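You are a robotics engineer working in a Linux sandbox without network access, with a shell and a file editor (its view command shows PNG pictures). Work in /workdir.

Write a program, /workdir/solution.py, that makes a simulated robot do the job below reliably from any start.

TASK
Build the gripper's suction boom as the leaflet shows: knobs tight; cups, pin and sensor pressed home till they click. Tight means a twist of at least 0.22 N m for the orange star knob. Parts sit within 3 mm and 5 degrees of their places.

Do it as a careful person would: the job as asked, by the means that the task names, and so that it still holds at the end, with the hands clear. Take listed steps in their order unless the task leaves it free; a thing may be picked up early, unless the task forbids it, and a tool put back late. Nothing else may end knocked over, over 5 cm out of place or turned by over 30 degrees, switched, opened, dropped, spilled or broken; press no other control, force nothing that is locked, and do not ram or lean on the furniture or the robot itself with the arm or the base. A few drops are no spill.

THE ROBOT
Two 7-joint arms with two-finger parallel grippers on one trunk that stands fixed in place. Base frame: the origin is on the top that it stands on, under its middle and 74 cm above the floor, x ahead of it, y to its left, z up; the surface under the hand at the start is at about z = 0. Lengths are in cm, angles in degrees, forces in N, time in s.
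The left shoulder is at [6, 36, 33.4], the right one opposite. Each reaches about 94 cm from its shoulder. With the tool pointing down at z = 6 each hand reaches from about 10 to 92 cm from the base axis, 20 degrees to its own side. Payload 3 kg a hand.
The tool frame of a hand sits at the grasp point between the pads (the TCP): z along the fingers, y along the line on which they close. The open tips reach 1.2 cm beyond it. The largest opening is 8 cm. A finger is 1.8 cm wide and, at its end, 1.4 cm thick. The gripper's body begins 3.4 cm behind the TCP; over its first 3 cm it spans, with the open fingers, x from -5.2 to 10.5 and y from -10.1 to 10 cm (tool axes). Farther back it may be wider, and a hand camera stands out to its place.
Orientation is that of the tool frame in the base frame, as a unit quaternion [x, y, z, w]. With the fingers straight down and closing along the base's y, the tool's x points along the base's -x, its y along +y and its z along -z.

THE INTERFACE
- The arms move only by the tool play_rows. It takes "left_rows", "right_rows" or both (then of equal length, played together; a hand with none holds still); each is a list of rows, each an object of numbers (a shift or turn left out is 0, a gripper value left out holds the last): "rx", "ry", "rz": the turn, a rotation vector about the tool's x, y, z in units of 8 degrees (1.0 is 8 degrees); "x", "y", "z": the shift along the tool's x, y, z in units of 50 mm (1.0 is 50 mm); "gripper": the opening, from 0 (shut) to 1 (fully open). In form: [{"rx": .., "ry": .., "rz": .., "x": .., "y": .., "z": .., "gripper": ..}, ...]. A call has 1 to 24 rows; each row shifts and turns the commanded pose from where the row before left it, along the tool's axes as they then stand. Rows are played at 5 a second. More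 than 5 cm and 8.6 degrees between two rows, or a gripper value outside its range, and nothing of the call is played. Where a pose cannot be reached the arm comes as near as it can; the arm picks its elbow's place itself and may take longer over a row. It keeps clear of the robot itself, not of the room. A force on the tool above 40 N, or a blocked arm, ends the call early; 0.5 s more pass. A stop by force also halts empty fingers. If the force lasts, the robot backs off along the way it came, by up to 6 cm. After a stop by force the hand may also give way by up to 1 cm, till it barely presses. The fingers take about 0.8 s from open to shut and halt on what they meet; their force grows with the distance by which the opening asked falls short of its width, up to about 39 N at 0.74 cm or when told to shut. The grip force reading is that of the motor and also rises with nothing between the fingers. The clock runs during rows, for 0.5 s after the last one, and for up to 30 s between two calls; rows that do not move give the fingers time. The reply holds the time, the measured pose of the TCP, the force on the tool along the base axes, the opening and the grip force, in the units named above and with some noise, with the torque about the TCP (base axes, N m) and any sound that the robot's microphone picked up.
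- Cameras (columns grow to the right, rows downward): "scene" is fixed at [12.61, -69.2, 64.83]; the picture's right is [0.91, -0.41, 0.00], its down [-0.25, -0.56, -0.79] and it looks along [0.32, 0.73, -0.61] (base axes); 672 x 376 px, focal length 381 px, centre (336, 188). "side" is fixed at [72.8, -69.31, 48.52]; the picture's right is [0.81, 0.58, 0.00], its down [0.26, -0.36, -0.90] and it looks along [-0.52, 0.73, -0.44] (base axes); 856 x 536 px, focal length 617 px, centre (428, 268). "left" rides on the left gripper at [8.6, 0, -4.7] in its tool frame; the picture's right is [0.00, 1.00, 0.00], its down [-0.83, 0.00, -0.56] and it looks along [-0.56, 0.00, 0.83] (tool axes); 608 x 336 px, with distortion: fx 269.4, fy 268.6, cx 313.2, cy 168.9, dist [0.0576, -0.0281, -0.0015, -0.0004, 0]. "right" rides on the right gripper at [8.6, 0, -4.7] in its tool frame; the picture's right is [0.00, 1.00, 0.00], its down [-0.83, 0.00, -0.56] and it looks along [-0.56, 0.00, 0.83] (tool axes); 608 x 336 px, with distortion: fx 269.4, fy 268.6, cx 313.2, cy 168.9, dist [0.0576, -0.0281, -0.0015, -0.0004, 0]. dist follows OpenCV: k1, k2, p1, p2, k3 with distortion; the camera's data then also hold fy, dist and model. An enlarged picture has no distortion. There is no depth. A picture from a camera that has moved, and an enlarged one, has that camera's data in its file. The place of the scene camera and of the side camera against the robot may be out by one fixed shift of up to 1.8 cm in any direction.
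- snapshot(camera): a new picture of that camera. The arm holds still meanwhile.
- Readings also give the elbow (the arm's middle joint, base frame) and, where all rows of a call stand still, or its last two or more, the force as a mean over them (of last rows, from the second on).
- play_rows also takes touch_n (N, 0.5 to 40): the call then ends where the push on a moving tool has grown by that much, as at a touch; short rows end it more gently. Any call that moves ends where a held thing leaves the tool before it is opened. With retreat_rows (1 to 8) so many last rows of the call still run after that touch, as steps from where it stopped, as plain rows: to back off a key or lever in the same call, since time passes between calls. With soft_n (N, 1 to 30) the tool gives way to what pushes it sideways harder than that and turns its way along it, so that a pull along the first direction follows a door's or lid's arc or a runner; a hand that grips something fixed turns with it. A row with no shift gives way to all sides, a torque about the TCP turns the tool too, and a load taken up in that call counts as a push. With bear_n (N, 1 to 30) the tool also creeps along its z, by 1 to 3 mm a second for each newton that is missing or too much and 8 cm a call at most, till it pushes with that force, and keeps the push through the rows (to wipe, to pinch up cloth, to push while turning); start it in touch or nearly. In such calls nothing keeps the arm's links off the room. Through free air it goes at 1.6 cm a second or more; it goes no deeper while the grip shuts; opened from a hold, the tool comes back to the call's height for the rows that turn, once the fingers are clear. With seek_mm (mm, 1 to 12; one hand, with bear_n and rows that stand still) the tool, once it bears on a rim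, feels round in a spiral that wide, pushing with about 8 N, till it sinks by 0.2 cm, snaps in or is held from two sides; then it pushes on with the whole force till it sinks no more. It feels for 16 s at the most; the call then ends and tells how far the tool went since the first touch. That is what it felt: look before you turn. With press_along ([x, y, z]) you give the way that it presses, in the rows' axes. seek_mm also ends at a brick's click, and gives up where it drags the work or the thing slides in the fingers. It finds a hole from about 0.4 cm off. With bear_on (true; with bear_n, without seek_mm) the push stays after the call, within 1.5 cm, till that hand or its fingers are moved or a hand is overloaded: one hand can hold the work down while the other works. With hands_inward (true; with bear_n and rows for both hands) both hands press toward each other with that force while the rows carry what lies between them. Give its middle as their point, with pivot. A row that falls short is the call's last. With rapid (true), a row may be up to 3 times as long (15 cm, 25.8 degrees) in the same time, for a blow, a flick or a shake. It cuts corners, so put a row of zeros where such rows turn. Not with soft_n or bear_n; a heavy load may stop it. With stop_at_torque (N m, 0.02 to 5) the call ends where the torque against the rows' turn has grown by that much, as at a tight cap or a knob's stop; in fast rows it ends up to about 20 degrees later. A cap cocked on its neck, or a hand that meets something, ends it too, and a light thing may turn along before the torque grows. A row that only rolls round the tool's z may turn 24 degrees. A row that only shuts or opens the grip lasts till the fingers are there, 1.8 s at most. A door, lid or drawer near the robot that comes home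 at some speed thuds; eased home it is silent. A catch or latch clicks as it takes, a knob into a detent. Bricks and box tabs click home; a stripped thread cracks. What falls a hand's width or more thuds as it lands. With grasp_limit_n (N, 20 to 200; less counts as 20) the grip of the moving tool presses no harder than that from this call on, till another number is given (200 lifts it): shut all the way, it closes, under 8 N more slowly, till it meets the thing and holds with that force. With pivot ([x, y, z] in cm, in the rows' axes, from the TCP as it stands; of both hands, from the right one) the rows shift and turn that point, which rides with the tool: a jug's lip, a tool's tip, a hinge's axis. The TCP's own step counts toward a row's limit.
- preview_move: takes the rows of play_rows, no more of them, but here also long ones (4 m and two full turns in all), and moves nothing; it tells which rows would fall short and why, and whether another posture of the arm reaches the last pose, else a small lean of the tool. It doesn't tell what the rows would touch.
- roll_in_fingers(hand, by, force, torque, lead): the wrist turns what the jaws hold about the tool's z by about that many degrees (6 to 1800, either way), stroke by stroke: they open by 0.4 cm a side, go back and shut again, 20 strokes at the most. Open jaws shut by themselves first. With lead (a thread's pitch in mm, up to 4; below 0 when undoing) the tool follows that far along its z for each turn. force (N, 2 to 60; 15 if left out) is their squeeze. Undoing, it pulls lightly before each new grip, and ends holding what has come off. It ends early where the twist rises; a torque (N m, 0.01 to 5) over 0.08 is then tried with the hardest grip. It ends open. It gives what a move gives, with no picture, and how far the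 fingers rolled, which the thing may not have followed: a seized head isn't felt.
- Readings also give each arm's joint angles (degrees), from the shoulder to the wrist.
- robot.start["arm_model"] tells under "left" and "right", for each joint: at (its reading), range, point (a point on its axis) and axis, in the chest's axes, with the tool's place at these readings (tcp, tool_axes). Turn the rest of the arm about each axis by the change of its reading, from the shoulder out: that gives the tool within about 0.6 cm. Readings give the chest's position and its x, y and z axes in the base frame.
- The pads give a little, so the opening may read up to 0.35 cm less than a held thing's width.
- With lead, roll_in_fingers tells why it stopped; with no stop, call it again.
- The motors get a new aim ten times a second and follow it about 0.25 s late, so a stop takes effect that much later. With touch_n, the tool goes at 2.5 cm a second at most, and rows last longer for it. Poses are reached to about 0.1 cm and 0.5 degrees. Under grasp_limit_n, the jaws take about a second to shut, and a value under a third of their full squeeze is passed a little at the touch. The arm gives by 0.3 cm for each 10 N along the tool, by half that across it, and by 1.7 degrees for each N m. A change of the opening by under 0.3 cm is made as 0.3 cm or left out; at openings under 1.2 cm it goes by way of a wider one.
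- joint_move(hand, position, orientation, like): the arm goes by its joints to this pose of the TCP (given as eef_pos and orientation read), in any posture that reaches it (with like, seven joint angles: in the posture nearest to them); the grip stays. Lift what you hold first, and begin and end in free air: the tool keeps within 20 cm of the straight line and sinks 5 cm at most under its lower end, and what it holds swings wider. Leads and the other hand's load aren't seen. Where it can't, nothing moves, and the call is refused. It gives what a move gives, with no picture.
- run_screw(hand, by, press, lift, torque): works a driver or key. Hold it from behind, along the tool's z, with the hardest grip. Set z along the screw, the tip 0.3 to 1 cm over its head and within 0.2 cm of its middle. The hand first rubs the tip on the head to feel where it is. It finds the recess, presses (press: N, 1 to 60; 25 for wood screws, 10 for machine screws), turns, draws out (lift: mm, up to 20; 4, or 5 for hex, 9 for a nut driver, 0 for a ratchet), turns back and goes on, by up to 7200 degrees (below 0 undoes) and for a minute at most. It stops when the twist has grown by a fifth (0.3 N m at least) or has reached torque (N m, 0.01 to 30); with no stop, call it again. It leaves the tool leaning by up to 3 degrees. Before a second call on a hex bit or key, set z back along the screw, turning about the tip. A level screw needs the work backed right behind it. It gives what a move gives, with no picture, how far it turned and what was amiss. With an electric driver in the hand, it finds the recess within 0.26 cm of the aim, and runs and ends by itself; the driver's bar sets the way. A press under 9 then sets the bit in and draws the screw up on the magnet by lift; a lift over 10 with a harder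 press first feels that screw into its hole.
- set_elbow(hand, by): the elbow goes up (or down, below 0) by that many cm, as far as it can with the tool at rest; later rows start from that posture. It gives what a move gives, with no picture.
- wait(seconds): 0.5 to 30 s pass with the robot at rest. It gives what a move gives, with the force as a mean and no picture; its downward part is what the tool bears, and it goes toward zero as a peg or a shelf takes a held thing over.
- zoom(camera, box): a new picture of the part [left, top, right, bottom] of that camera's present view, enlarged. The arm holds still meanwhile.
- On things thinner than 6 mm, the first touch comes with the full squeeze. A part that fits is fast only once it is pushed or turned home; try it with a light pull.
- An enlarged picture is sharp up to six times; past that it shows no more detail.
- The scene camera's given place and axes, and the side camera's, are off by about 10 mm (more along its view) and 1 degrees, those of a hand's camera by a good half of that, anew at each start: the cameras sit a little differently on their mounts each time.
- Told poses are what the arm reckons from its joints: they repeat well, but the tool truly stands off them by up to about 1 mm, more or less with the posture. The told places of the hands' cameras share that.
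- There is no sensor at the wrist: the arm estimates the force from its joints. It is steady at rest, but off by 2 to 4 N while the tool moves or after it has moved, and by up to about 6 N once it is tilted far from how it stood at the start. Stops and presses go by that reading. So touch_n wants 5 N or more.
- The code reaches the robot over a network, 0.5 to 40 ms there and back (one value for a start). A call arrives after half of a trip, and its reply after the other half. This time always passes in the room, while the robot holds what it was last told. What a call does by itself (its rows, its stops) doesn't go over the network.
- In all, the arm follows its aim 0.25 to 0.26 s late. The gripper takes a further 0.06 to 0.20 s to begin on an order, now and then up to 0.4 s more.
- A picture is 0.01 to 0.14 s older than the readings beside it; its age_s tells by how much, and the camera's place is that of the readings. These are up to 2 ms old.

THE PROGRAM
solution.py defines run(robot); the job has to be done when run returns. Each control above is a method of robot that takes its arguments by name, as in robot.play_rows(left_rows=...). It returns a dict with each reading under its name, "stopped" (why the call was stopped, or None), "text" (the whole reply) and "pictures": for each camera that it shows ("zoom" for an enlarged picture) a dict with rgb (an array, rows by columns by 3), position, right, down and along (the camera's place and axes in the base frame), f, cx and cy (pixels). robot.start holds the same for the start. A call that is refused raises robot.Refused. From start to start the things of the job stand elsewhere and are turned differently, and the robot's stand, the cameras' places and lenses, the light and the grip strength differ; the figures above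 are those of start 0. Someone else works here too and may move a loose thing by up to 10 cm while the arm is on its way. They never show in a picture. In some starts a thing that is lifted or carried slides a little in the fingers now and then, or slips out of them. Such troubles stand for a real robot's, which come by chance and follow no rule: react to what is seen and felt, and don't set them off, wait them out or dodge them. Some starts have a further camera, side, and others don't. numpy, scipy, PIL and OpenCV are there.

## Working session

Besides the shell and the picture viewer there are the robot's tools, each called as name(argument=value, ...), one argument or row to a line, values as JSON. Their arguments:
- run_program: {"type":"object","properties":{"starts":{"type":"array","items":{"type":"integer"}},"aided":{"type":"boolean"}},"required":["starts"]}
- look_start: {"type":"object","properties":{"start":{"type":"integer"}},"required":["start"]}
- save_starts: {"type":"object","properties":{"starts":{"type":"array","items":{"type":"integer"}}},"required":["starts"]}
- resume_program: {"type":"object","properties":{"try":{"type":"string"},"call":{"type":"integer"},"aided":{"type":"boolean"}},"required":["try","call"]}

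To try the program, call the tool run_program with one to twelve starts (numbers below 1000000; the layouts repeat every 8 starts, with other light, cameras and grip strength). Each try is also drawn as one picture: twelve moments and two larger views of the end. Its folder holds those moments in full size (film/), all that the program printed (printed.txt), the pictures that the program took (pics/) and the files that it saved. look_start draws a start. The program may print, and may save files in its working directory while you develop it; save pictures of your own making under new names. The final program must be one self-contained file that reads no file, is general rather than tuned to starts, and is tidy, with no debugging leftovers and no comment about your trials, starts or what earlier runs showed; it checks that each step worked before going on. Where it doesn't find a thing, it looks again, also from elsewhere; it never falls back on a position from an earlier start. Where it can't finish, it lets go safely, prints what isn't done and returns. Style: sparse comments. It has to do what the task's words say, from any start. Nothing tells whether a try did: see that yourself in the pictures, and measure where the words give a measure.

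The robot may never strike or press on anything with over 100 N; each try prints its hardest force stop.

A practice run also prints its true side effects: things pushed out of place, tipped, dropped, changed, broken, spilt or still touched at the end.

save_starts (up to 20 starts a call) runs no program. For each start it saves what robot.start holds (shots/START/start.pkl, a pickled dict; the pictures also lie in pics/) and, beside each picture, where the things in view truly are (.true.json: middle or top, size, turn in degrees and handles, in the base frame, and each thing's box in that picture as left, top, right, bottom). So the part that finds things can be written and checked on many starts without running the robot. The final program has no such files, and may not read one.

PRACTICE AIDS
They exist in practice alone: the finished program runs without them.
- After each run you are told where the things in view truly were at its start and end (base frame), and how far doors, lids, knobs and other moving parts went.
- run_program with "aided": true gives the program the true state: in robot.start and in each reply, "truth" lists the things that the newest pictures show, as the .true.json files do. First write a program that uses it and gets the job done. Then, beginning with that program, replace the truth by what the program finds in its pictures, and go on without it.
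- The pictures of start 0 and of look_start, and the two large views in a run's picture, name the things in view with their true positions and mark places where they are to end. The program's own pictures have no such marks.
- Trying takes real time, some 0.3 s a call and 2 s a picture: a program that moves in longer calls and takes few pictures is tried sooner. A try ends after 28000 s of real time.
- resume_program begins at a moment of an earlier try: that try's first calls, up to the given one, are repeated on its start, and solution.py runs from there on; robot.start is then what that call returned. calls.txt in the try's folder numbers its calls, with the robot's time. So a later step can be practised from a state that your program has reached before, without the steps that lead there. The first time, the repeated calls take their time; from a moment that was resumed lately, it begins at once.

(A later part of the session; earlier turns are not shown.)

```bash
cd /workdir && cat dev/p4_world.py
```

```text
# ---------------------------------------------------------------- what is where

COLOURS = {'block': 'red', 'cup': 'blue', 'knob': 'orange', 'spring': 'yellow', 'arm': 'black', 'sensor': 'steel', 'pin': 'steel'}
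COUNTS = {'arm': 3, 'block': 1, 'knob': 4, 'spring': 3, 'cup': 3, 'sensor': 1, 'pin': 1}
SYMMETRY = {'arm': 360, 'block': 360, 'knob': 60}
RODS = ('sensor', 'pin')
DULL = ('steel', 'black')
LONG = ('arm', 'block', *RODS)
SPIGOT = 1.1
NEAREST_FENCE, FENCE_FROM_BOOM, ELBOW_RADIUS = 55, 64, 9


def on_table(shift, turn):
    return shift, shift, 0, 0, 0, turn


def move(things, motion):
    for thing in things:
        thing.pose = motion @ thing.pose


def neighbours(thing, others, reach):
    """How many of the others are of the thing's kind and within reach of it."""
    return sum(other.kind == thing.kind and math.dist(thing.middle(), other.middle()) < reach for other in others)


def best_views(pictures, thing, count=3):
    """The pictures that show most of the thing, those from straight above first."""
    def worth(picture):
        eye = picture.camera[:3, 3] - thing.middle()
        return picture.shows(thing.points(2.5), []).mean() * (eye[2] / np.linalg.norm(eye)) ** 2

    return sorted(pictures, key=worth, reverse=True)[:count] if len(pictures) > count else pictures


def merit(result):
    return (result.edge + 0.4 * result.colour) * min(1, result.length / 16)


def best_fit(guesses, pictures, others, spread, finalists=2, possible=bool):
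    """Fits each group of things in guesses, and gives the possible group that matches best with its fit."""
    pictures = best_views(pictures, guesses[0][0])

    def run(groups, **effort):
        results = [(group, fit(group, pictures, others, spread, **effort)) for group in groups]
        for group, result in results:
            move(group, result.motion)
        return sorted(results, key=lambda item: (not possible(item[0][0]), -merit(item[1])))

    if len(guesses) > finalists:
        guesses = [group for group, _ in run(guesses, rounds=5, tries=120)[:finalists]]
    return run(guesses)[0]


def faint(edge, colour):
    """Whether too little shows of a thing; a clear outline makes up for a colour that glare has washed out."""
    return colour + 1.5 * edge < 0.6


def convincing(kind, result, strictness=1.0):
    least = {'pin': 0.11, 'sensor': 0.15, 'arm': 0.15, 'spring': 0.17}.get(kind, 0.22)
    return result.edge > least * strictness and not faint(result.edge, result.colour) and result.length > 2


def yaw_spread(thing, turn):
    return turn if thing.kind in SYMMETRY or lean(thing.pose) > 3 else 0


def both_ways(things):
    middle = frame(*things[0].middle())
    return [things, [thing.at(middle @ frame(yaw=180) @ inverse(middle) @ thing.pose) for thing in things]]


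def variants(thing):
    """The thing, and the turns of it that look much the same."""
    symmetry = SYMMETRY.get(thing.kind) if upright(thing) else None
    if symmetry == 360:
        return both_ways([thing.at(thing.pose)])
    return [[thing.at(thing.pose @ frame(yaw=yaw))] for yaw in ((0, symmetry / 2) if symmetry else (0,))]


def shifted_match(part, result, pictures, others):
    """A saddle's outline also fits some way along its length; gives the part and its fit where it matches best."""
    if part.kind in ('arm', 'block') and result.colour < 0.85:
        guesses = [[part.at(part.pose @ frame(shift))] for shift in (-6, -4, -2, 2, 4, 6)]
        (other,), better = best_fit(guesses, pictures, others, on_table(0.6, 3))
        if merit(better) > 1.25 * merit(result) and gap(part.pose, other.pose) > 1:
            log('SHIFTED', xyy(part.pose), xyy(other.pose), np.round(result[1:], 2), np.round(better[1:], 2))
            return other, better
    return part, result


def calibrate(hand, pictures, boom):
    """Finds how the hand's camera truly sits, and the boom's pose, from the holes in the boom's top; tells how many fit."""
    holes = np.array([(0, v, 7.0) for v in HOLES])
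    spots = [dark_spots(p, 0.7 * p.f / (p.camera[2, 3] - 7) * abs(p.camera[2, 2])) for p in pictures]
    start, mount = boom.pose, hand.told_mount
    slack = np.array([1, 1, 1.5, 1, 1, 1, 5, 5, 5])

    def place(x):
        hand.mount, boom.pose = mount @ twist(x[:6]), start @ frame(x[6], x[7], 0, x[8])

    def misses(x, pairs):
        place(x)
        errors = [(p.project(carried(boom.pose, holes[k])) - at).ravel() * (p.camera[2, 3] - 7) / p.f
                  for p, (k, at) in zip(pictures, pairs)]
        return np.concatenate([*errors, 0.05 * x / slack])

    def settle(x):
        for tolerance in (1.2, 0.6, 0.25):
            place(x)
            pairs = []
            for picture, found in zip(pictures, spots):
                apart = np.linalg.norm(picture.on_level(found, 7)[:, None] - carried(boom.pose, holes), axis=2)
                near = apart.min(1) < tolerance
                pairs.append((apart.argmin(1)[near], found[near]))
            x = least_squares(misses, x, args=(pairs,), loss='soft_l1', f_scale=0.04).x
        matched = (np.hypot(*misses(x, pairs)[:-9].reshape(-1, 2).T) < 0.08).sum()
        return matched - ((x / slack) ** 2).sum(), x

    starts = [np.insert(np.zeros(7), k, shift) for k in (0, 6) for shift in product((0, -1.1, 1.1), repeat=2)]
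    matched, x = max(map(settle, starts), key=lambda result: result[0])
    place(x)
    return matched


class World:
    def __init__(self, hands):
        self.hands = hands
        self.fixed = [Thing('base', frame(*hand.shoulder[:2])) for hand in hands] + [Thing('pole', frame())]
        self.set_fence(max(NEAREST_FENCE, hands[0].pose[1, 3] + 14))
        self.loose, self.fitted, self.homes, self.phantoms = [], [], [], []
        self.boom = self.leaflet = self.plate = self.rack = None

    def set_fence(self, y):
        self.fence = Thing('fence', frame(30, y))
        self.hands[0].elbow_limit = y - ELBOW_RADIUS

    def things(self, *left_out):
        return [thing for thing in self.fixed + self.fitted + self.loose if thing not in left_out]

    def around(self, *left_out):
        return Obstacles([*self.things(*left_out), *self.phantoms, self.fence])

    def find_boom(self, pictures):
        def capped(boom):
            """How well the ends' colours bear out this way round."""
            return sum(sample(picture.colour(colour), picture.project(points)[None]).mean() for picture in pictures
                       for colour, points in Template(picture, [boom], self.fixed).colours if colour in ('orange', 'black'))

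        self.fixed, self.boom = self.things(self.boom), None
        for _, pose in sightings(Thing('boom', frame()), 'grey', pictures, self.fixed, range(-90, 90, 2), 0.35)[:3]:
            found = [best_fit([group], pictures, self.fixed, on_table(1.2, 1.5)) for group in both_ways([Thing('boom', pose)])]
            (boom,), result = max(found, key=lambda item: capped(*item[0]))
            log('boom', xyy(boom.pose), result[1:], [capped(*f[0]) for f in found])
            if result.edge > 0.08 and result.colour > 0.5:
                self.boom = boom
                self.fixed.append(boom)
                self.set_fence(boom.pose[1, 3] + FENCE_FROM_BOOM)
                return

    def find_leaflet(self, pictures):
        sheet = np.mgrid[0:1, -19:20:38 / 7, 1.5:29:3].reshape(3, -1).T
        border = np.array([*((0, v, z) for v in (-23, 23) for z in range(1, 30, 3)), *((-2, v, -1) for v in range(-20, 21, 2))])
        places = product(range(35, 71), range(-40, 51, 3), range(-40, 41, 4))
        poses = np.array([frame(x, y, 0.3, yaw, 30) for x, y, yaw in places])
        greys = [np.where(picture.silhouette([*picture.fingers, *self.fixed], 1), np.nan, picture.colour('grey'))
                 for picture in pictures]

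        def share(points, poses):
            points = points @ poses[:, :3, :3].transpose(0, 2, 1) + poses[:, None, :3, 3]
            values = np.hstack([sample(grey, picture.project(points), np.nan) for picture, grey in zip(pictures, greys)])
            return np.nansum(values, 1) / (np.isfinite(values).sum(1) + 20)

        scores, guesses = np.hstack([share(sheet, some) - share(border, some) for some in np.array_split(poses, 30)]), []
        for pose in poses[np.argsort(-scores)[:100]]:
            if len(guesses) < 4 and all(gap(pose, other.pose) > 3 for other, in guesses):
                guesses.append([Thing('leaflet', pose)])
        if scores.max() > 0.4:
            (leaflet,), result = best_fit(guesses, pictures, self.fixed, on_table(1.2, 3))
            log('leaflet', xyy(leaflet.pose), result[1:], scores.max())
            if result.edge > 0.25 and result.colour > 0.55:
                self.leaflet = leaflet
                self.plate = Thing('plate', shifted(leaflet.pose, z=-0.3) @ frame(pitch=-30))
                self.fixed += [leaflet, self.plate, Thing('ribs', self.plate.pose)]

    def refit_leaflet(self, pictures):
        stand = [thing for thing in self.fixed if thing.kind in ('leaflet', 'plate', 'ribs')]
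        move(stand, fit([self.leaflet], best_views(pictures, self.leaflet), self.things(*stand), on_table(0.6, 1.5)).motion)
        log('refit', xyy(self.leaflet.pose))

    def find_rack(self, pictures):
        for _, pose in sightings(Thing('sensor', frame(z=0.5)), 'orange', pictures, self.things(), [0], 0.1)[:8]:
            guesses = []
            for yaw in range(0, 360, 45):
                rack = shifted(pose, z=-0.5) @ frame(yaw=yaw) @ frame(-3)
                guesses.append([Thing('sensor', pose), Thing('pin', rack @ frame(-3, 0, 0.5)), Thing('rack', rack)])
            (sensor, pin, rack), result = best_fit(guesses, pictures, self.things(), on_table(0.8, 15))
            log('rack', xyy(rack.pose), result[1:])
            if result.edge > 0.16 and result.colour > 0.6:
                self.rack = rack
                self.fixed.append(rack)
                self.loose += [sensor, pin]
                self.homes += [thing.at(shifted(home.pose)) for thing in (sensor, pin) for home in (sensor, pin)]
                return

    def in_bounds(self, thing):
        """Whether the thing is on the table and not behind the middle of the leaflet."""
        u, v, _ = carried(inverse(self.boom.pose), thing.middle())
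        behind, aside, _ = carried(inverse(self.leaflet.pose), thing.middle())
        return -35 < u < 46 and -60 < v < 56.5 and (behind < 0 or abs(aside) > 14)

    def missing(self):
        """The kind of each part that is not accounted for."""
        return list((Counter(COUNTS) - Counter(thing.kind for thing in self.loose + self.fitted)).elements())

    def forget_gone(self, picture):
        """Drops the loose things that are not where the picture should show them, and tells whether there were any."""
        known = list(self.loose)
        for thing in known:
            template = Template(picture, [thing], self.things(thing))
            whole = sum(map(len, paint(thing.pieces, template.grain).values()))
            eye = picture.camera[:3, 3] - thing.middle()
            plain = template.count > 0.5 * whole and eye[2] > 0.4 * np.linalg.norm(eye)
            if thing.kind not in RODS and plain and faint(*template.match(np.eye(4)[None], 1))[0]:
                log('GONE', thing.kind, xyy(thing.pose))
                self.loose.remove(thing)
        return self.loose != known

    def find_standing(self, pictures):
        """Finds the parts that stand upright on the table or on their strip."""
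        for kind in ('block', 'cup', 'knob', 'spring', 'arm'):
            symmetry = SYMMETRY.get(kind, 0)
            rest = Thing(kind, frame(z=0.8 * (kind == 'cup')))
            yaws = range(0, 360, 10) if symmetry == 360 else [0]
            for _, pose in sightings(rest, COLOURS[kind], pictures, self.things(), yaws, 0.25)[:10]:
                guess = Thing(kind, pose)
                if distance(self.things(), guess.middle()) < 0.3 or not self.in_bounds(guess):
                    continue
                (thing,), result = best_fit(variants(guess), pictures, self.things(), on_table(0.9, 12 * bool(symmetry)))
                sound = distance(self.things(), thing.points()).min() > -0.7
                log(kind, xyy(thing.pose), np.round(result[1:], 2), sound)
                if result.edge > 0.25 and not faint(result.edge, result.colour) and sound:
                    self.loose.append(thing)

    def is_new(self, thing):
        return self.in_bounds(thing) and not neighbours(thing, self.loose + self.fitted, 1.6)

    def has_room(self, part):
        """Whether the part can be there without going through the table or another thing."""
        points = part.points(0.4)
        spigot = SPIGOT * (part.kind in RODS and upright(part))
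        inside = distance(self.things(part), points[points[:, 2] >= points[:, 2].min() + spigot], 0.0) < -0.3
        return points[:, 2].min() > -0.25 and inside.mean() < 0.04

    def settled(self, part):
        """The part raised until it just lies on what is under it."""
        points, others = part.points(0.4), self.things(part)
        for lift in np.arange(max(0, -points[:, 2].min()), 7, 0.2):
            if distance(others, points + lift * UP, 0.0).min() > -0.15:
                return part.moved(frame(z=lift))
        return part

    def propped(self, part):
        """The lying part as it would rest on what is under it; a rod tips so as to lie low."""
        pitches = sorted(range(-40, 41, 8), key=abs) if part.kind in RODS else [0]
        return min((self.settled(tipped(part, (0, pitch, 0))) for pitch in pitches), key=lambda thing: thing.middle()[2])

    def stood(self, rod):
        """The upright rod set down on what is under it, or into the hole there."""
        blocks = [thing.pose for thing in self.fitted if thing.kind == 'block']
        holes = [home.pose for home in self.homes] + [block @ frame(u) for block in blocks for u in (-5, 5)]
        in_hole = any(math.dist(rod.pose[:2, 3], hole[:2, 3]) < 0.5 for hole in holes)
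        column = rod.pose[:3, 3] + np.outer(np.arange(2, -2, -0.05), UP)
        top = column[distance(self.things(rod), column) < 0.02, 2].max(initial=0)
        return rod.moved(frame(z=max(0, top - SPIGOT * in_hole) - rod.pose[2, 3]))

    def leads(self, kind, pictures):
        """Where the pictures suggest that a missing part is, on the table, on the boom or in a seat; best first."""
        colour = COLOURS[kind]
        alike = {'steel', 'grey', 'black'} if colour in DULL else {colour}
        high = [Thing('', thing.pose, pieces) for thing in self.things()
                if (pieces := tuple(piece for piece in thing.pieces
                                    if piece.colour in alike or thing.pose[2, 3] + piece.z1 > 8.4))]

        def likely(guess):
            foot = np.r_[guess.middle()[:2], guess.points()[:, 2].min()]
            return self.is_new(guess) and (foot[2] < 6 or distance([self.boom, *self.fitted], foot, 4.0) < 3)

        patches, guesses = [], [place.at(place.pose) for place in self.homes + self.phantoms if place.kind == kind]
        for level, known in ((0, self.things(None if colour in DULL else self.plate)), (7, high)):
            for rest in rests(kind):
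                yaws = range(0, 360, 12) if kind in LONG or lean(rest.pose) > 3 else [0]
                found = sightings(rest.moved(frame(z=level)), colour, pictures, known, yaws, 0.12)[:12]
                patches += [(score - level / 70, rest.at(pose)) for score, pose in found]
            if kind in RODS:
                standing = (Thing(kind, pose) for pose in posts(pictures, self.things(), level))
                guesses += map(self.stood, islice(filter(likely, standing), 4))
        chosen = []
        for _, guess in sorted(patches, key=lambda patch: -patch[0]):
            if neighbours(guess, chosen, 3) < len(RESTS[kind]) and likely(guess):
                chosen.append(guess)
        results = []
        for guess in filter(self.is_new, guesses + chosen[:12]):
            spread = on_table(0.5, yaw_spread(guess, 10))
            result = fit([guess], best_views(pictures, guess), self.things(), spread, rounds=6, tries=150)
            move([guess], result.motion)
            if convincing(kind, result, 0.5) and self.is_new(guess):
                colourless = not paint(guess.pieces, 1.0)
                results.append((merit(result._replace(colour=0.5) if colourless else result), guess))
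        log('LEADS', kind, [(round(s, 2), g.middle().round(1).tolist(), round(lean(g.pose))) for s, g in sorted(results, key=lambda r: -r[0])[:6]])
        return [guess for _, guess in sorted(results, key=lambda result: -result[0])]

    def recognise(self, lead, pictures):
        """The part as close pictures show it near the lead, however it lies, and the fit."""
        others, (x, y, _), foot = self.things(lead), lead.middle(), lead.points()[:, 2].min()
        guesses = [lead.moved(frame(z=lift)) for lift in ((0, 0.7) if upright(lead) and foot > 5 else (0,))]
        ahead = lead.pose[:2, 0 if lead.kind in SYMMETRY else 2]
        heading = math.degrees(math.atan2(ahead[1], ahead[0]))
        for kind in RODS if lead.kind in RODS else [lead.kind]:
            for rest in rests(kind):
                turns = (0, 180) if kind in LONG else range(0, 360, 45) if lean(rest.pose) > 3 else (0, 30)
                for turn in turns:
                    lying = rest.moved(frame(x, y, 0, heading + turn))
                    raised = self.propped(lying.moved(frame(z=5 * (foot > 5))))
                    guesses += [lying, raised] if gap(lying.pose, raised.pose) > 0.1 else [lying]
        spread = on_table(0.6, 8 if lead.kind in LONG else 18)
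        (found,), result = best_fit([[guess] for guess in guesses], pictures, others, spread, 4, self.has_room)
        found, result = shifted_match(found, result, pictures, others)
        if found.kind in RODS and upright(found):
            found = self.stood(found)
        propped = not upright(found) and found.middle()[2] > nearest_rest(found)[2].middle()[2] + 0.15
        if propped or not self.has_room(found) or not convincing(found.kind, result, 1.4):
            turns = [*np.eye(3) * 18, *np.eye(3) * -18, *np.eye(3)[:2] * 42, *np.eye(3)[:2] * -42]
            guesses = [[self.settled(tipped(found, turn))] for turn in turns]
            (askew,), free = best_fit(guesses, pictures, others, (0.4, 0.4, 0.4, 14, 14, 14), 3, self.has_room)
            log('ASKEW', xyy(askew.pose), np.round(free[1:], 2), self.has_room(askew))
            if self.has_room(askew) and (free.edge > (1.15 if propped else 1.5) * result.edge or not self.has_room(found)):
                found, result = askew, free
        log('RECOGNISE', found.kind, found.middle(), xyy(found.pose)[3:], np.round(result[1:], 2))
        return found, result
```

```bash
cd /workdir && sed -n 420,790p dev/p6_job.py
```

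```text
        log('HOLD', part.kind, np.round(still[1:], 2), (inverse(pivot) @ slid.motion @ pivot)[:3, 3], turn_between(np.eye(4), inverse(pivot) @ slid.motion @ pivot), np.round(slid[1:], 2))
        check_truth(part.moved(picture.tool @ inverse(hand.aim)), picture)
        if slid.edge > max(0.25, 1.25 * still.edge):
            slide = inverse(picture.tool) @ slid.motion @ picture.tool
            move([hand.look], slide)
            move([part], hand.aim @ slide @ inverse(hand.aim))
            log('SLID')
            check_truth(part.moved(picture.tool @ inverse(hand.aim)), picture)
        return gap(part.pose, before) > 0.1

    def tool_for(self, hand, seat, height):
        """The tool pose that puts the load that high over the seat."""
        return shifted(seat, z=height) @ inverse(hand.load.pose) @ hand.aim

    def lower(self, hand, seat, height, step, force=6.0):
        """Lowers the load until it meets something, and gives its height over the seat."""
        hand.feel(self.tool_for(hand, seat, height), step, force)
        if not hand.holds():
            raise Trouble(f'the {hand.load.kind} has slipped out of the fingers')
        return (hand.pose @ inverse(hand.aim) @ hand.load.pose)[2, 3] - seat[2, 3]

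    def let_go(self, plan, way=UP):
        hand, part = plan.hand, plan.part
        hand.grip(wide(part.kind, plan.grasp))
        hand.load, part.pose = None, plan.seat
        hand.go([shifted(hand.aim, *way * 5)], step=1.2)

    def set_down(self, plan, way=UP):
        """Puts the load on the table; one that has slid goes down as it hangs if the hand has no room to right it."""
        hand, part, made_up = plan.hand, plan.part, bool(plan.grasp.hold)
        self.travel(hand, shifted(plan.seat @ held_at(plan.grasp), *way * 3))
        if not made_up:
            self.check_hold(plan)
        righted = [self.tool_for(hand, plan.seat, height) for height in (0, 3)]
        askew = angle(righted[0][:3, 2], hand.aim[:3, 2]) > 3 and hand.room(self.world.around(), righted, hand.opening) < 0
        if askew:
            log('AS IT HANGS', lean(part.pose))
            plan = plan._replace(seat=shifted(grounded(part).pose, *(part.middle() - way * 3)[:2]))
        if self.lower(hand, shifted(plan.seat, *way * 0.8), 0, 0.5, 10) < 0.3:
            self.lower(hand, plan.seat, -0.1 if made_up else 0.05, 0.06)
        if made_up or askew:
            self.doubts.append(nearest_rest(part.at(plan.seat))[2])
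        else:
            self.world.loose.append(part)
        self.let_go(plan, -hand.aim[:3, 2] if made_up else way)

    def insert(self, plan, fasten=None):
        """Brings the part down onto its seat, feeling round for the way in; fasten(plan, height) tells whether it took."""
        hand, part, seat = plan.hand, plan.part, plan.seat
        clear, stop = ENTRY[part.kind]
        self.travel(hand, self.tool_for(hand, seat, HOVER[part.kind]))
        misses = 0
        for attempt in range(4 if part.kind == 'knob' else 16):
            hand.go([self.tool_for(hand, seat, HOVER[part.kind])], step=1.0, rest=2)
            if self.check_hold(plan):
                if misses and part.kind == 'knob':
                    raise Trouble('the knob has tipped in the fingers')
                misses = 0
            aim = shifted(seat, *carried(frame(yaw=137.5 * attempt), (0.07 * math.sqrt(misses), 0, 0)))
            height = self.lower(hand, aim, clear + 0.6, 0.5, 10)
            hand.sounds.clear()
            if height < clear + 0.9:
                height = self.lower(hand, aim, stop - 0.7, 0.1)
            log('HEIGHT', part.kind, attempt, round(height, 2))
            if stop - 0.4 < height < clear + 0.3 and (fasten(plan, height) if fasten else height < stop + 0.4):
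                return
            hand.go([shifted(hand.aim, z=max(0.5, clear + 0.6 - height))], step=0.3, rest=0)
            misses += 1
        raise Trouble(f'the {part.kind} does not go onto its seat')

    @staticmethod
    def press_home(plan, height):
        """Pushes harder and harder until the part clicks, but only lightly while it may stand on a rim."""
        hand = plan.hand
        start = hand.aim
        for depth in np.arange(0.3, 3.2, 0.3):
            if 'snap' in hand.sounds or not hand.play(between(hand.aim, shifted(start, z=-depth), 0.1), rest=0):
                break
            sunk = start[2, 3] - hand.pose[2, 3]
            if depth - sunk > (0.8 if height - sunk > 0.45 else 2.0) or height - sunk < -0.8:
                break
        hand.play(between(hand.aim, shifted(hand.pose, z=-0.1), 0.3))
        return hand.sounds[-1:] == ['snap']

    @staticmethod
    def start_thread(plan, _height=None):
        """Gives the knob a first turn under a light push, and tries it with a light pull."""
        hand = plan.hand
        axis = frame(*plan.part.pose[:3, 3])
        steps = [(-0.12, -FIRST_TURN * k / 4) for k in range(5)] + [(0, -FIRST_TURN)]
        hand.play([axis @ frame(z=z, yaw=yaw) @ inverse(axis) @ hand.aim for z, yaw in steps])
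        start, before = hand.aim, hand.pose[2, 3]
        hand.play(between(start, shifted(start, z=0.48), 0.12), rest=2)
        risen = hand.pose[2, 3] - before
        log('PULL', round(risen, 2))
        hand.play(between(hand.aim, start, 0.25))
        return risen < 0.25

    def screw_down(self, plan):
        """Turns the knob stroke by stroke until it twists the jaws apart, and tells whether it did."""
        hand, grasp = plan.hand, plan.grasp
        axis = frame(*(plan.part.pose + hand.pose - hand.aim)[:2, 3], plan.seat[2, 3] + ENTRY['knob'][1])
        hold = pose_of((0, 0, 0), plan.seat[:3, :3]) @ held_at(grasp)
        hand.load = None

        def swing(start, end, lead):
            yaws = np.linspace(start, end, max(1, math.ceil(abs(end - start) / 8)) + 1)[1:]
            return [axis @ frame(z=-FEED * (turned + lead * (yaw - start)), yaw=-yaw) @ hold for yaw in yaws]

        def turn_to(mark, lead):
            """Gives the angle that the hand got to."""
            if hand.play(swing(at, mark, lead), rest=1 - lead):
                return mark
            mishaps.append(mark)
            return mark + wrap(-heading_of(hand.pose @ inverse(hold)) - mark)

        turned, at, mishaps = 0, wrap(heading_of(plan.seat) - heading_of(plan.part.pose)), []
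        square = (at + grasp.spin) % 60
        while turned < THREAD + 800 and len(mishaps) < 12:
            hand.grip(wide('knob', grasp))
            at = turn_to(square, 0)
            if at != square:
                continue
            hand.grip(0, grasp_limit_n=24)
            snug = hand.opening
            if snug < 2.6:
                raise Trouble('the knob has come off its stud')
            if snug > 3.1:
                mishaps.append(square)
                square = (square + (-1) ** len(mishaps) * np.interp(snug, [*KNOB_WIDTHS.values()], [*KNOB_WIDTHS])) % 60
                log('ASKANCE', snug, square)
                continue
            late = turned + grasp.stroke > THREAD - 400
            for mark in np.linspace(square, grasp.stroke, math.ceil((grasp.stroke - square) / 30) + 1 if late else 2)[1:]:
                reached = turn_to(mark, 1)
                turned, at = turned + reached - at, reached
                if late and hand.opening > snug + 0.15:
                    log('TIGHT', turned, hand.opening - snug)
                    return True
                if at != mark:
                    break
            log('STROKE', turned, snug, hand.opening)
            square = at % 60
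        return False

    def confirm(self, plan):
        """Looks whether the part has stayed on its seat."""
        part = plan.part
        picture = plan.hand.picture([part])
        guesses = variants(part)[:2 if part.kind == 'knob' else 1]
        spread = (0.15, 0.15, 0.15, 0, 0, 10 * (part.kind == 'knob'))
        _, result = best_fit(guesses, [picture], self.world.things(part), spread)
        log('CONFIRM', part.kind, _[0].middle() - part.middle(), np.round(result[1:], 2))
        check_truth(part, picture)
        if not convincing(part.kind, result, 0.75):
            self.examine(plan.hand, part)

    def mount(self, plan, step):
        kind = plan.part.kind
        if not on_stud(plan.part, plan.seat):
            self.insert(plan, {'knob': self.start_thread, **dict.fromkeys(('cup', *RODS), self.press_home)}.get(kind))
        try:
            if kind == 'knob' and not self.screw_down(plan):
                self.remarks.append(f'the knob on stud {step.stud} was not felt to come tight')
            self.mounted[step] = plan.part
            self.world.fitted.append(plan.part)
        finally:
            self.let_go(plan)
        self.confirm(plan)

    def relocate(self, plan, planner):
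        plan = self.approach(plan, lambda: planner().indirect([plan.hand]))
        if plan.grasp.use == 'drag':
            self.drag(plan)
        else:
            self.take(plan)
            self.set_down(plan)

    def brooms(self, part):
        """Sweeps with the fingers and with the pin or else the sensor, each with the plans for taking that."""
        world = self.world
        yield zip(Broom(self.hands, world, part).sweeps(), repeat(None))
        rods = [thing for thing in world.loose + world.fitted if thing.kind in RODS and upright(thing) and thing is not part]
        for tool, tilt in product(sorted(rods, key=lambda thing: thing.kind)[:1], (0, -24, 24, 35, -45)):
            choice = [grasp._replace(z=HANDLES[tool.kind][-1][2]) for grasp in grasps(tool.kind) if grasp.tilt == tilt]

            def taking(hand, tool=tool, choice=choice):
                return (plan._replace(seat=tool.pose) for plan in plans([hand], tool, world.around(tool), anywhere, choice))

            if hands := [hand for hand in self.hands if next(taking(hand), None)]:
                yield zip(Broom(hands, world, part, tool, choice[0]).sweeps(), repeat(taking))

    def sweep(self, part):
        """Pushes a part that no grip gets at into the open."""
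        for sweep, taking in islice(heapq.merge(*self.brooms(part), key=lambda pair: bool(pair[1]) - pair[0].gain), 40):
            hand, (outer, start, end) = sweep.hand, sweep.poses
            self.clear_for(hand)
            if hand.reaches([*hand.arc(hand.aim, outer), start, end]):
                if not taking or (plan := self.first_reachable(taking(hand))):
                    break
        else:
            self.doubt(part)
            self.blanks.append(part)
            raise Stuck(f'no hand can get at the {part.kind}')
        log('SWEEP', part.kind, hand.side, taking and plan.grasp.tilt, round(sweep.gain, 1), part.middle(), '->', part.at(sweep.outcome).middle(), 'lean', round(lean(start)), start[:3, 3], end[:3, 3])
        if taking:
            if plan.part in self.world.fitted:
                self.mounted = {step: thing for step, thing in self.mounted.items() if thing is not plan.part}
                self.world.fitted.remove(plan.part)
                self.world.loose.append(plan.part)
            self.take(self.approach(plan, lambda: taking(hand)))
        self.travel(hand, outer, None if taking else SHUT)
        self.doubt(part)
        if not hand.feel(start, 0.5, 8):
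            if not hand.feel(end, 0.4, 8):
                part.pose = sweep.outcome
            hand.go([start], step=1.0)
        hand.go([outer], step=1.0)

    def put_back(self, hand):
        part, origin = hand.load, hand.origin
        step = self.step_at(part.at(origin.seat))
        if step and part.kind in RODS:
            self.mount(origin, step)
        elif origin.seat[2, 3] > 3:
            raise Trouble(f'the {part.kind} does not belong where it was')
        elif upright(part.at(origin.seat)) and origin.seat[2, 3] > 0.3:
            self.insert(origin)
            self.world.loose.append(part)
            self.let_go(origin)
        else:
            self.set_down(origin, origin.way)
            if part in self.world.loose:
                self.doubt(part)

    def lay_aside(self, hand):
        part = hand.load
        for _, place in Planner(self.hands, self.world, part, frame()).places:
            with suppress(Trouble):
                if hand.holds():
                    self.set_down(hand.origin._replace(seat=shifted(grounded(part.at(hand.origin.seat)).pose, *place)))
        if part in self.world.loose:
            self.doubt(part)

    def leave_if_caught(self, hand):
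        if hand.bumped and hand.feel(shifted(hand.aim, z=1.5), 0.15, 12) and hand.reply['stopped']:
            self.doubt(hand.load)
            self.let_go(hand.origin._replace(seat=hand.load.pose))

    def unload(self):
        """Puts what a hand still holds back where it was taken from, or else on a free place."""
        for hand, way in product(self.hands, (self.leave_if_caught, self.put_back, self.lay_aside)):
            if hand.load:
                hand.play([hand.aim], rest=2)
                if hand.holds():
                    with suppress(Trouble):
                        way(hand)
                if not hand.holds():
                    hand.load = None
        if any(hand.load for hand in self.hands):
            raise Stuck('a part could not be put down')

    # the whole job

    def open_steps(self):
        return [step for step in self.steps if self.mounted.get(step) not in self.world.fitted]

    def tidy(self):
        """Stands up a fallen part, or moves one that is in the way or would be shut in; tells whether there was one."""
        world = self.world
        coming = [Thing(step.kind, self.seat(step)) for step in self.open_steps() if step.kind in SYMMETRY]
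        for part in sorted((thing for thing in world.loose if self.tidied[thing] < 2), key=self.tidied.__getitem__):
            self.tidied[part] += 1
            saddle = part.kind in ('arm', 'block')
            seat = next((self.seat(step) for step in self.open_steps() if step.kind == part.kind and saddle),
                        shifted(self.seat(SADDLES[3]), z=6))

            def planner():
                later = [thing for thing in world.things(part) if thing in world.fitted or thing.kind not in ('arm', 'block')]
                return Planner(self.hands, world, part, seat, None if saddle else Obstacles([*later, *coming, world.fence]))

            fallen = not upright(part) and part.kind not in RODS
            on_boom = part.points()[:, 2].min() > 3 and not self.step_at(part)
            at_risk = part.kind in ('knob', 'spring') and any(thing.kind != 'knob' for thing in coming)
            if fallen or on_boom or at_risk and cheapest(planner().direct(self.hands)) > 4:
                plan = self.first_reachable(planner().indirect(self.hands))
                if plan:
                    self.relocate(plan, planner)
                else:
                    self.sweep(part)
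                return True
            self.tidied[part] = 2
        return False

    def work_on(self, step, detours):
        """Mounts a part for the step, or else gets one into a better place; tells which it did."""
        parts = [thing for thing in self.world.loose if thing.kind == step.kind]
        parts = [part for part in parts if self.step_at(part) == step] or parts
        plan = self.first_reachable(self.offers(parts, self.seat(step), detours))
        if not plan:
            self.sweep(parts[0])
            return False

        def planner():
            return Planner(self.hands, self.world, plan.part, self.seat(step))

        if plan.final:
            self.measure(plan.hand, step)
            plan = self.approach(plan, lambda: planner().direct([plan.hand]))
            self.take(plan)
            self.mount(plan, step)
        else:
            self.relocate(plan, planner)
        return plan.final

    def build(self):
        self.survey()
        effort, detours = Counter(), Counter()
        while self.open_steps():
            step = self.open_steps()[0]
            effort[step] += 1
            if effort[step] > 45:
                raise Trouble(f'the {step.kind} could not be brought to stud {step.stud}')
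            try:
                self.unload()
                if self.doubts or self.lacking():
                    self.search()
                    effort[step] += 15 * self.stuck()
                elif not self.tidy():
                    detours[step] += not self.work_on(step, detours[step])
                    self.failed.clear()
            except (Trouble, self.refused) as trouble:
                log('TROUBLE', trouble)
                self.measured = None
                if isinstance(trouble, Stuck):
                    effort[step] += 5
                    if step.kind in RODS:
                        self.steps[-2:] = reversed(self.steps[-2:])

    def finish(self):
        """Lets go of what is still held and takes the hands clear."""
        with suppress(Exception):
            self.unload()
        for hand in self.hands:
            with suppress(Exception):
                if hand.load:
                    hand.feel(shifted(hand.aim, z=-hand.aim[2, 3]), 0.4)
                    self.let_go(hand.origin)
            try:
                self.park(hand)
            except Exception:
                hand.feel(shifted(hand.aim, z=max(0, 25 - hand.aim[2, 3])), 0.5, 10)


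def run(robot):
    job = Job(robot)
    try:
        job.build()
    except Exception as trouble:
        log(traceback.format_exc())
        print(f'Stopped: {trouble}')
    job.finish()
    undone = [f'the {step.kind} at stud {step.stud} is not mounted' for step in job.open_steps()] + job.remarks
    print('Not done: ' + '; '.join(undone) if undone else 'The boom is built.')
```

```bash
cd /workdir && grep -n "def " dev/p5_plan.py && sed -n '/^def route/,$p' dev/p5_plan.py | head -120; cat dev/t50.py; cat dev/ed.py; cat dev/build.sh dev/release.sh
```

```text
23:def grasps(kind):
46:def tool_at(point, spin, tilt, roll):
50:def fingertips(pose):
56:def made_up(part, tool, width, cost, use):
61:def fallen_grasps(part):
89:def final_grasps(kind):
96:def held_at(grasp):
103:def swung(pose, grasp, share=1.0):
108:def pick_pose(pose, grasp):
112:def wide(kind, grasp, picking=False):
119:def crowding(spare):
124:def alone(kind):
129:def slips_on(kind, grasp, way):
137:def pick_cost(hand, part, grasp, around):
159:def place_poses(kind, grasp, seat, mounting):
165:def place_cost(hand, kind, grasp, seat, around):
182:def turnings(part, grasp):
198:def anywhere(*_):
202:def plans(hands, part, around, placing, choice, final=False):
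225:def cheapest(offers):
229:def on_stud(part, seat):
236:    def __init__(self, hands, world, part, seat, later=None):
245:    def direct(self, hands):
252:    def onward(self, pose, detour=math.inf):
254:        def placing(hand, grasp):
260:    def freedom(self, places):
266:    def places(self):
281:    def spots(self):
292:    def stopovers(self):
302:    def slides(self):
312:    def goals(self, grasp):
321:    def placing(self, hand, grasp):
338:    def indirect(self, hands):
355:def shoved(part, balls, strokes):
379:    def __init__(self, hands, world, part, tool=None, grasp=None):
387:    def free(self, hand, around, poses):
392:    def openness(self, poses):
406:    def starts(self):
420:    def find_way_in(self, k):
430:    def sweeps(self):
452:def way_out(hand, around):
458:def easier_posture(hand, around):
464:    def pose_at(joints):
467:    def spare(postures):
470:    def ease(joints):
483:def route(hand, goal, around, opening):
487:    def spare(poses):
492:    def margin(pose):
496:    def clear(a, b):
502:    def stations(end, scatter):
514:    def ways():
def route(hand, goal, around, opening):
    """Poses by which the hand and its load get to the goal clear of the things, low down if that can be; or None."""
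    start, rng = hand.aim, np.random.default_rng()

    def spare(poses):
        return hand.room_with_load(around, poses, opening)

    floors = [(end, min(spare([end]), 0.3) - 0.1) for end in (start, goal)]

    def margin(pose):
        return min(1.2, *(floor + 0.25 * max(math.dist(pose[:2, 3], end[:2, 3]), np.linalg.norm(turn_between(pose, end)) / 8)
                          for end, floor in floors))

    def clear(a, b):
        poses = through([a, *hand.arc(a, b)], 1.5)
        chunks = [poses[first:first + 2] for first in range(0, len(poses), 2)]
        return (max(map(hand.strain, poses[:-1]), default=0) < max(hand.strain(a), hand.strain(b)) + 2
                and all(spare(some) >= min(map(margin, some)) for some in chunks[::2] + chunks[1::2]))

    def stations(end, scatter):
        """Poses near one end through which the way may lead, with their costs."""
        for lift in (0, 3, 6, 10, 15, 22):
            for _ in range(8 if scatter else 1):
                change = scatter * rng.normal(size=6) * rng.integers(2, size=6)
                place = hand.polar(end) + change * (4, 7, 0, 25, 10, 10)
                place[2] = max(start[2, 3], goal[2, 3]) + lift
                station = hand.eased(hand.from_polar(*place)) if scatter or lift else hand.from_polar(*place)
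                if hand.strain(station) < math.inf and clear(*((end, station) if end is start else (station, end))):
                    if not scatter or end is goal or hand.reaches(hand.arc(start, station)):
                        yield lift + np.abs(change).sum() + hand.strain(station), station

    def ways():
        if clear(start, goal):
            yield [start, goal]
        for scatter in (0, 1, 2):
            pairs = sorted(product(list(stations(start, scatter)), list(stations(goal, scatter))),
                           key=lambda pair: pair[0][0] + pair[1][0])
            yield from islice(([start, a, b, goal] for (_, a), (_, b) in pairs[:150] if clear(a, b)), 10)

    for way in ways():
        poses = [pose for a, b in zip(way, way[1:]) if not np.allclose(a, b, atol=0.01) for pose in hand.arc(a, b)] or [goal]
        if hand.reaches(poses):
            return poses
    log('NO ROUTE', dump((hand.side, start, goal, hand.load, around.things, opening)))
    return None
__name__='x'
exec(open('dev/t37.py').read())
h=Hand(R(),'left'); h.elbow_limit=48
q=np.array([56,44,2,102,-70,-24,-136.])
h.aim=h.linkage(q)[0]; print(xyy(h.aim), h.polar(h.aim))
goal=h.from_polar(30,0,62)
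for name,way in (('direct',[h.aim,goal]),):
    poses=through([h.aim,*[p for a,b in zip(way,way[1:]) for p in h.arc(a,b)]],4.0)
    print(name,len(poses),h.elbow_clear(q,poses))
    j=q
    for k,p in enumerate(poses):
        j2=h.posture(j,p); t,pts,e=h.linkage(j2)
        if k<30 or k%4==0: print(k,p[:3,3].round(1),j2.round(),np.abs(j2-j).max().round(),round(gap(t,p),2),np.linalg.norm(turn_between(t,p)).round(1),pts[3].round(),np.linalg.svd(e)[1][-1].round(3))
        j=j2
def sub(p, *pairs):
    s = open(p).read()
    for a, b in pairs:
        assert s.count(a) == 1, (p, s.count(a), a)
        s = s.replace(a, b)
    open(p, 'w').write(s)
def cut(p, a, b, new):
    s = open(p).read(); i = s.index(a); j = s.index(b, i) if b else len(s)
    open(p, 'w').write(s[:i] + new + s[j:])
P1,P2,P3,P4,P5,P6=('dev/%s.py'%n for n in('p1_geom','p2_vision','p3_motion','p4_world','p5_plan','p6_job'))
cd /workdir; cat dev/p1_geom.py dev/p2_vision.py dev/p3_motion.py dev/p4_world.py dev/p5_plan.py dev/p6_job.py dev/dbg.py $1 > solution.py; python -m py_compile solution.py
cd /workdir; cat dev/p1_geom.py dev/p2_vision.py dev/p3_motion.py dev/p4_world.py dev/p5_plan.py dev/p6_job.py | grep -v '^ *\(log\|check_truth\)(' > solution.py; python -m py_compile solution.py; grep -n 'log(\|check_truth\|dump(\|xyy' solution.py | grep -v 'np.log('
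```

```bash
cd /workdir && sed -n 450,483p dev/p5_plan.py; python dev/t50.py; cat dev/t37.py; cat dev/x16.py; cat dev/x17.py
```

```text
# ---------------------------------------------------------------- ways through the room

def way_out(hand, around):
    """The nearby pose toward which the hand has most room."""
    ends = [shifted(hand.aim, *way * 4) for way in (-hand.aim[:3, 2], *np.eye(3), *-np.eye(3)[:2])]
    return max(ends, key=lambda end: sum(min(1, hand.room(around, [pose], hand.opening)) for pose in between(hand.aim, end, 0.5)))


def easier_posture(hand, around):
    """Joint angles nearby, with their pose, at which the hand has more room or the arm is less cramped; or None."""
    start, (low, high) = hand.joints, hand.model['range'].T
    tool, points, _ = hand.linkage(start)
    limit = max(hand.elbow_limit - 2, points[3, 1] + 0.1)

    def pose_at(joints):
        return hand.linkage(joints)[0] @ inverse(tool) @ hand.aim

    def spare(postures):
        return hand.room_with_load(around, [pose_at(joints) for joints in postures], hand.opening)

    def ease(joints):
        twisted = abs(joints[2]) + abs(joints[4]) + 2 * max(0, 25 - joints[5])
        return 2 * min(1.5, spare([joints])) - min(9, hand.strain(pose_at(joints))) - twisted / 25

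    options = np.clip(start + np.random.default_rng().normal(0, 6, (300, 7)), low + 3, high - 3)
    for score, joints in sorted(((ease(joints), joints) for joints in options), key=lambda option: -option[0]):
        if score < ease(start) + 0.8:
            break
        if spare(np.linspace(start, joints, 16)) > min(0.6, spare([start])) - 0.1 and hand.linkage(joints)[1][3, 1] < limit:
            return joints, pose_at(joints)
    return None


def route(hand, goal, around, opening):
[ 29.941 -31.107  14.033 -90.151] [  71.259  -70.369   14.033 -199.703  -16.036  -45.184]
direct 46 (44, 46)
0 [ 31.4 -29.6  15.1] [  52.   41.    5.  104.  -74.  -22. -129.] 7.0 0.0 0.0 [22. 14. 52.] 0.043
1 [ 32.8 -28.1  16.1] [  46.   40.    9.  105.  -81.  -19. -120.] 10.0 0.0 0.0 [23. 16. 53.] 0.026
2 [ 34.1 -26.5  17.2] [  42.   38.   12.  103.  -95.  -17. -102.] 18.0 0.03 0.0 [24. 17. 53.] 0.02
3 [ 35.4 -24.9  18.2] [  48.   36.    4.  102. -101.  -21.  -87.] 14.0 0.0 0.0 [22. 17. 54.] 0.039
4 [ 36.6 -23.3  19.2] [  51.   33.   -2.  102. -105.  -23.  -77.] 10.0 0.0 0.0 [22. 17. 55.] 0.05
5 [ 37.7 -21.7  20.3] [  54.   32.   -7.  102. -108.  -26.  -68.] 10.0 0.0 0.0 [21. 18. 56.] 0.061
6 [ 38.8 -20.1  21.3] [  57.   30.  -12.  103. -111.  -27.  -59.] 9.0 0.0 0.0 [20. 18. 57.] 0.07
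7 [ 39.8 -18.4  22.4] [  59.   29.  -16.  103. -114.  -29.  -50.] 9.0 0.0 0.0 [19. 18. 57.] 0.08
8 [ 40.7 -16.7  23.4] [  61.   27.  -20.  103. -116.  -31.  -42.] 8.0 0.0 0.0 [19. 19. 58.] 0.089
9 [ 41.7 -15.1  24.5] [  63.   26.  -24.  103. -119.  -33.  -34.] 8.0 0.0 0.0 [18. 19. 59.] 0.099
10 [ 42.4 -13.4  25.5] [  61.   24.  -23.  103. -125.  -33.  -24.] 10.0 0.0 0.0 [18. 20. 59.] 0.107
11 [ 43.2 -11.7  26.5] [  56.   22.  -17.  102. -134.  -33.  -12.] 12.0 0.0 0.0 [19. 22. 60.] 0.115
12 [ 43.9 -10.   27.6] [  48.   20.   -8.  101. -144.  -33.    1.] 13.0 0.0 0.0 [19. 23. 60.] 0.122
13 [44.5 -8.3 28.6] [  33.   19.    9.  100. -158.  -33.   18.] 18.0 0.02 0.0 [20. 25. 61.] 0.125
14 [45.1 -6.6 29.7] [  26.   17.   17.  102. -164.  -33.   28.] 10.0 0.72 0.2 [20. 27. 61.] 0.123
15 [45.6 -4.9 30.7] [  24.   15.   17.  105. -164.  -33.   32.] 5.0 1.81 0.5 [20. 27. 62.] 0.121
16 [46.  -3.2 31.8] [  22.   13.   18.  107. -164.  -33.   37.] 5.0 2.85 0.8 [19. 28. 62.] 0.12
17 [46.4 -1.5 32.8] [  20.   11.   18.  109. -164.  -33.   41.] 5.0 4.0 1.2 [18. 29. 63.] 0.118
18 [46.7  0.2 33.8] [  18.    9.   18.  112. -164.  -33.   46.] 5.0 5.12 1.5 [17. 30. 63.] 0.117
19 [47.   1.9 34.9] [  16.    8.   19.  114. -164.  -33.   50.] 4.0 6.33 1.8 [17. 30. 64.] 0.116
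20 [47.1  3.6 35.9] [  15.    6.   19.  116. -164.  -33.   55.] 5.0 7.51 2.1 [16. 31. 64.] 0.115
21 [47.3  5.2 37. ] [  13.    5.   19.  118. -164.  -33.   59.] 4.0 8.78 2.4 [16. 31. 64.] 0.114
22 [47.4  6.8 38. ] [  11.    3.   19.  120. -164.  -33.   64.] 5.0 10.02 2.7 [15. 31. 64.] 0.114
23 [47.4  8.4 39.1] [  10.    2.   19.  122. -164.  -33.   68.] 4.0 11.33 3.0 [14. 32. 65.] 0.114
24 [47.3 10.  40.1] [   9.    1.   18.  124. -164.  -33.   73.] 4.0 12.61 3.3 [14. 32. 65.] 0.116
25 [47.3 11.6 41.1] [   6.   -0.   20.  125. -164.  -33.   77.] 4.0 13.96 3.6 [13. 32. 65.] 0.114
26 [47.1 13.1 42.2] [  -1.   -1.   26.  127. -164.  -33.   81.] 7.0 15.28 3.8 [13. 33. 65.] 0.107
27 [46.9 14.7 43.2] [  -2.   -2.   25.  129. -164.  -33.   86.] 4.0 16.66 4.1 [12. 33. 65.] 0.109
28 [46.6 16.2 44.3] [  -3.   -3.   25.  130. -164.  -33.   90.] 4.0 18.01 4.4 [12. 33. 65.] 0.11
29 [46.4 17.6 45.3] [  -5.   -4.   25.  132. -164.  -33.   95.] 4.0 19.42 4.6 [11. 33. 65.] 0.112
32 [45.2 21.8 48.4] [ -10.   -7.   26.  136. -164.  -33.  107.] 4.0 23.63 5.3 [10. 33. 66.] 0.114
36 [43.  26.9 52.6] [ -18.   -9.   22.  142. -164.  -33.  119.] 4.0 29.55 6.0 [10. 34. 66.] 0.127
40 [40.2 31.4 56.8] [ -33.  -12.   16.  150. -164.  -33.  119.] 3.0 37.0 6.5 [ 8. 35. 66.] 0.149
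44 [36.9 35.2 61. ] [ 115.   13. -164.  163. -164.  -33.  119.] 153.0 48.63 9.5 [ 8. 36. 66.] 0.159
exec(open('dev/t_common.py').read()); exec(open('dev/p5_plan.py').read())
def dump(x): return ''
def unplain(v):
    if isinstance(v,tuple) and len(v)==4 and v[0]=='T': return Thing(v[1],v[2],tuple(Piece(*q) for q in v[3]))
    return [unplain(w) for w in v] if isinstance(v,list) else v
class R:
    Refused=Exception
    start=pickle.load(open(sorted(glob.glob('shots/*/start.pkl'))[0],'rb'))
    def preview_move(s,**k): return {'text':''}
def get(f):
    side,start,goal,load,things,opening=unplain(pickle.load(open(f,'rb')))
    h=Hand(R(),side); h.aim=start; h.load=load; h.reply=dict(h.reply); h.reply[side+'_opening']=opening
    fence=[t for t in things if t.kind=='fence'][0]
    if side=='left': h.elbow_limit=fence.pose[1,3]-9
    return h,start,goal,Obstacles(things),opening
if __name__=='__main__':
  for f in sys.argv[1:]:
    h,start,goal,around,opening=get(f)
    print(f,h.side,h.load and h.load.kind)
    for n,p in (('start',start),('goal',goal)): print(n,xyy(p),h.polar(p),h.strain(p),h.room(around,[p],opening),h.wrist(p),math.dist(h.wrist(p),h.neighbour),math.dist(h.wrist(p),h.shoulder))
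    for z in (2,4,6,10,15,20,30,40): p=shifted(start,z=z); print(z,h.strain(p),h.room(around,[p],opening),math.dist(h.wrist(p),h.neighbour),math.dist(h.wrist(p),h.shoulder))
    t=time.time(); r=route(h,goal,around,opening); print('route',r and len(r),time.time()-t)
    if r is None:
        q=np.array([60,20,0,110,0,65,0.]) if h.side=='right' else np.array([0,20,0,110,0,65,0.])
        for k in range(12): q=h.posture(q,start)
        for k in range(3):
            h.reply[h.side+'_joint angles']=q; t=time.time(); e=easier_posture(h,around); print(q,e and (e[0],xyy(e[1])),time.time()-t)
            if not e: break
            q,h.aim=e; r=route(h,goal,around,opening); print('route',r and len(r))

# resume harness: completes robot.start
def run(robot):
    robot = Spy(robot); SPY.append(robot)
    pictures = {side: robot.snapshot(camera=side)['pictures'][side] for side in ('left', 'right')}
    robot.start = {**robot.start, 'pictures': pictures, 'arm_model': {'left': {'at': [22.82, -8.06, 6.32, 124.43, 1.01, 63.54, 28.65], 'range': [[-164.0, 164.0], [-99.0, 99.0], [-164.0, 164.0], [6.0, 174.0], [-164.0, 164.0], [-33.0, 179.0], [-209.0, 119.0]], 'point': [[6.0, 36.0, 0.0], [6.0, 36.0, 0.0], [1.92, 37.72, 31.29], [9.05, 33.73, 32.44], [42.39, 15.37, 22.75], [42.39, 15.37, 22.75], [50.12, 11.14, 12.05]], 'axis': [[0.0, 0.0, -1.0], [0.3878, 0.9218, 0.0], [0.1292, -0.0544, -0.9901], [0.4859, 0.8739, 0.0154], [-0.786, 0.4292, 0.4449], [0.4791, 0.8778, -0.0004], [-0.0005, 0.0007, 1.0]], 'slides': [False, False, False, False, False, False, False], 'tcp': [50.12, 11.14, 2.05], 'tool_axes': [[-1.0, -0.0004, -0.0005], [-0.0004, 1.0, -0.0007], [0.0005, -0.0007, -1.0]]}, 'right': {'at': [-0.38, -3.63, -0.24, 122.27, -0.13, 61.41, -0.59], 'range': [[-164.0, 164.0], [-99.0, 99.0], [-164.0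, 164.0], [6.0, 174.0], [-164.0, 164.0], [-33.0, 179.0], [-209.0, 119.0]], 'point': [[6.0, -36.0, 0.0], [6.0, -36.0, 0.0], [4.0, -35.99, 31.54], [12.23, -36.08, 32.06], [49.89, -36.49, 20.89], [49.89, -36.49, 20.89], [58.68, -36.59, 10.18]], 'axis': [[0.0, 0.0, 1.0], [0.0067, 1.0, 0.0], [-0.0633, 0.0004, 0.998], [0.0109, 0.9999, 0.0003], [0.8775, -0.0095, -0.4794], [0.0098, 1.0, -0.0018], [-0.001, -0.0018, -1.0]], 'slides': [False, False, False, False, False, False, False], 'tcp': [58.67, -36.61, 0.18], 'tool_axes': [[-1.0, -0.0005, 0.001], [-0.0005, 1.0, -0.0018], [-0.001, -0.0018, -1.0]]}}}
    robot.start.setdefault('chest position', [0, 0.01, 33.41])
    _run(robot); log('END', time.process_time())

_survey = Job.survey
def survey(self):
    _survey(self)
    self.steps = STEPS[:1]
Job.survey = survey
```

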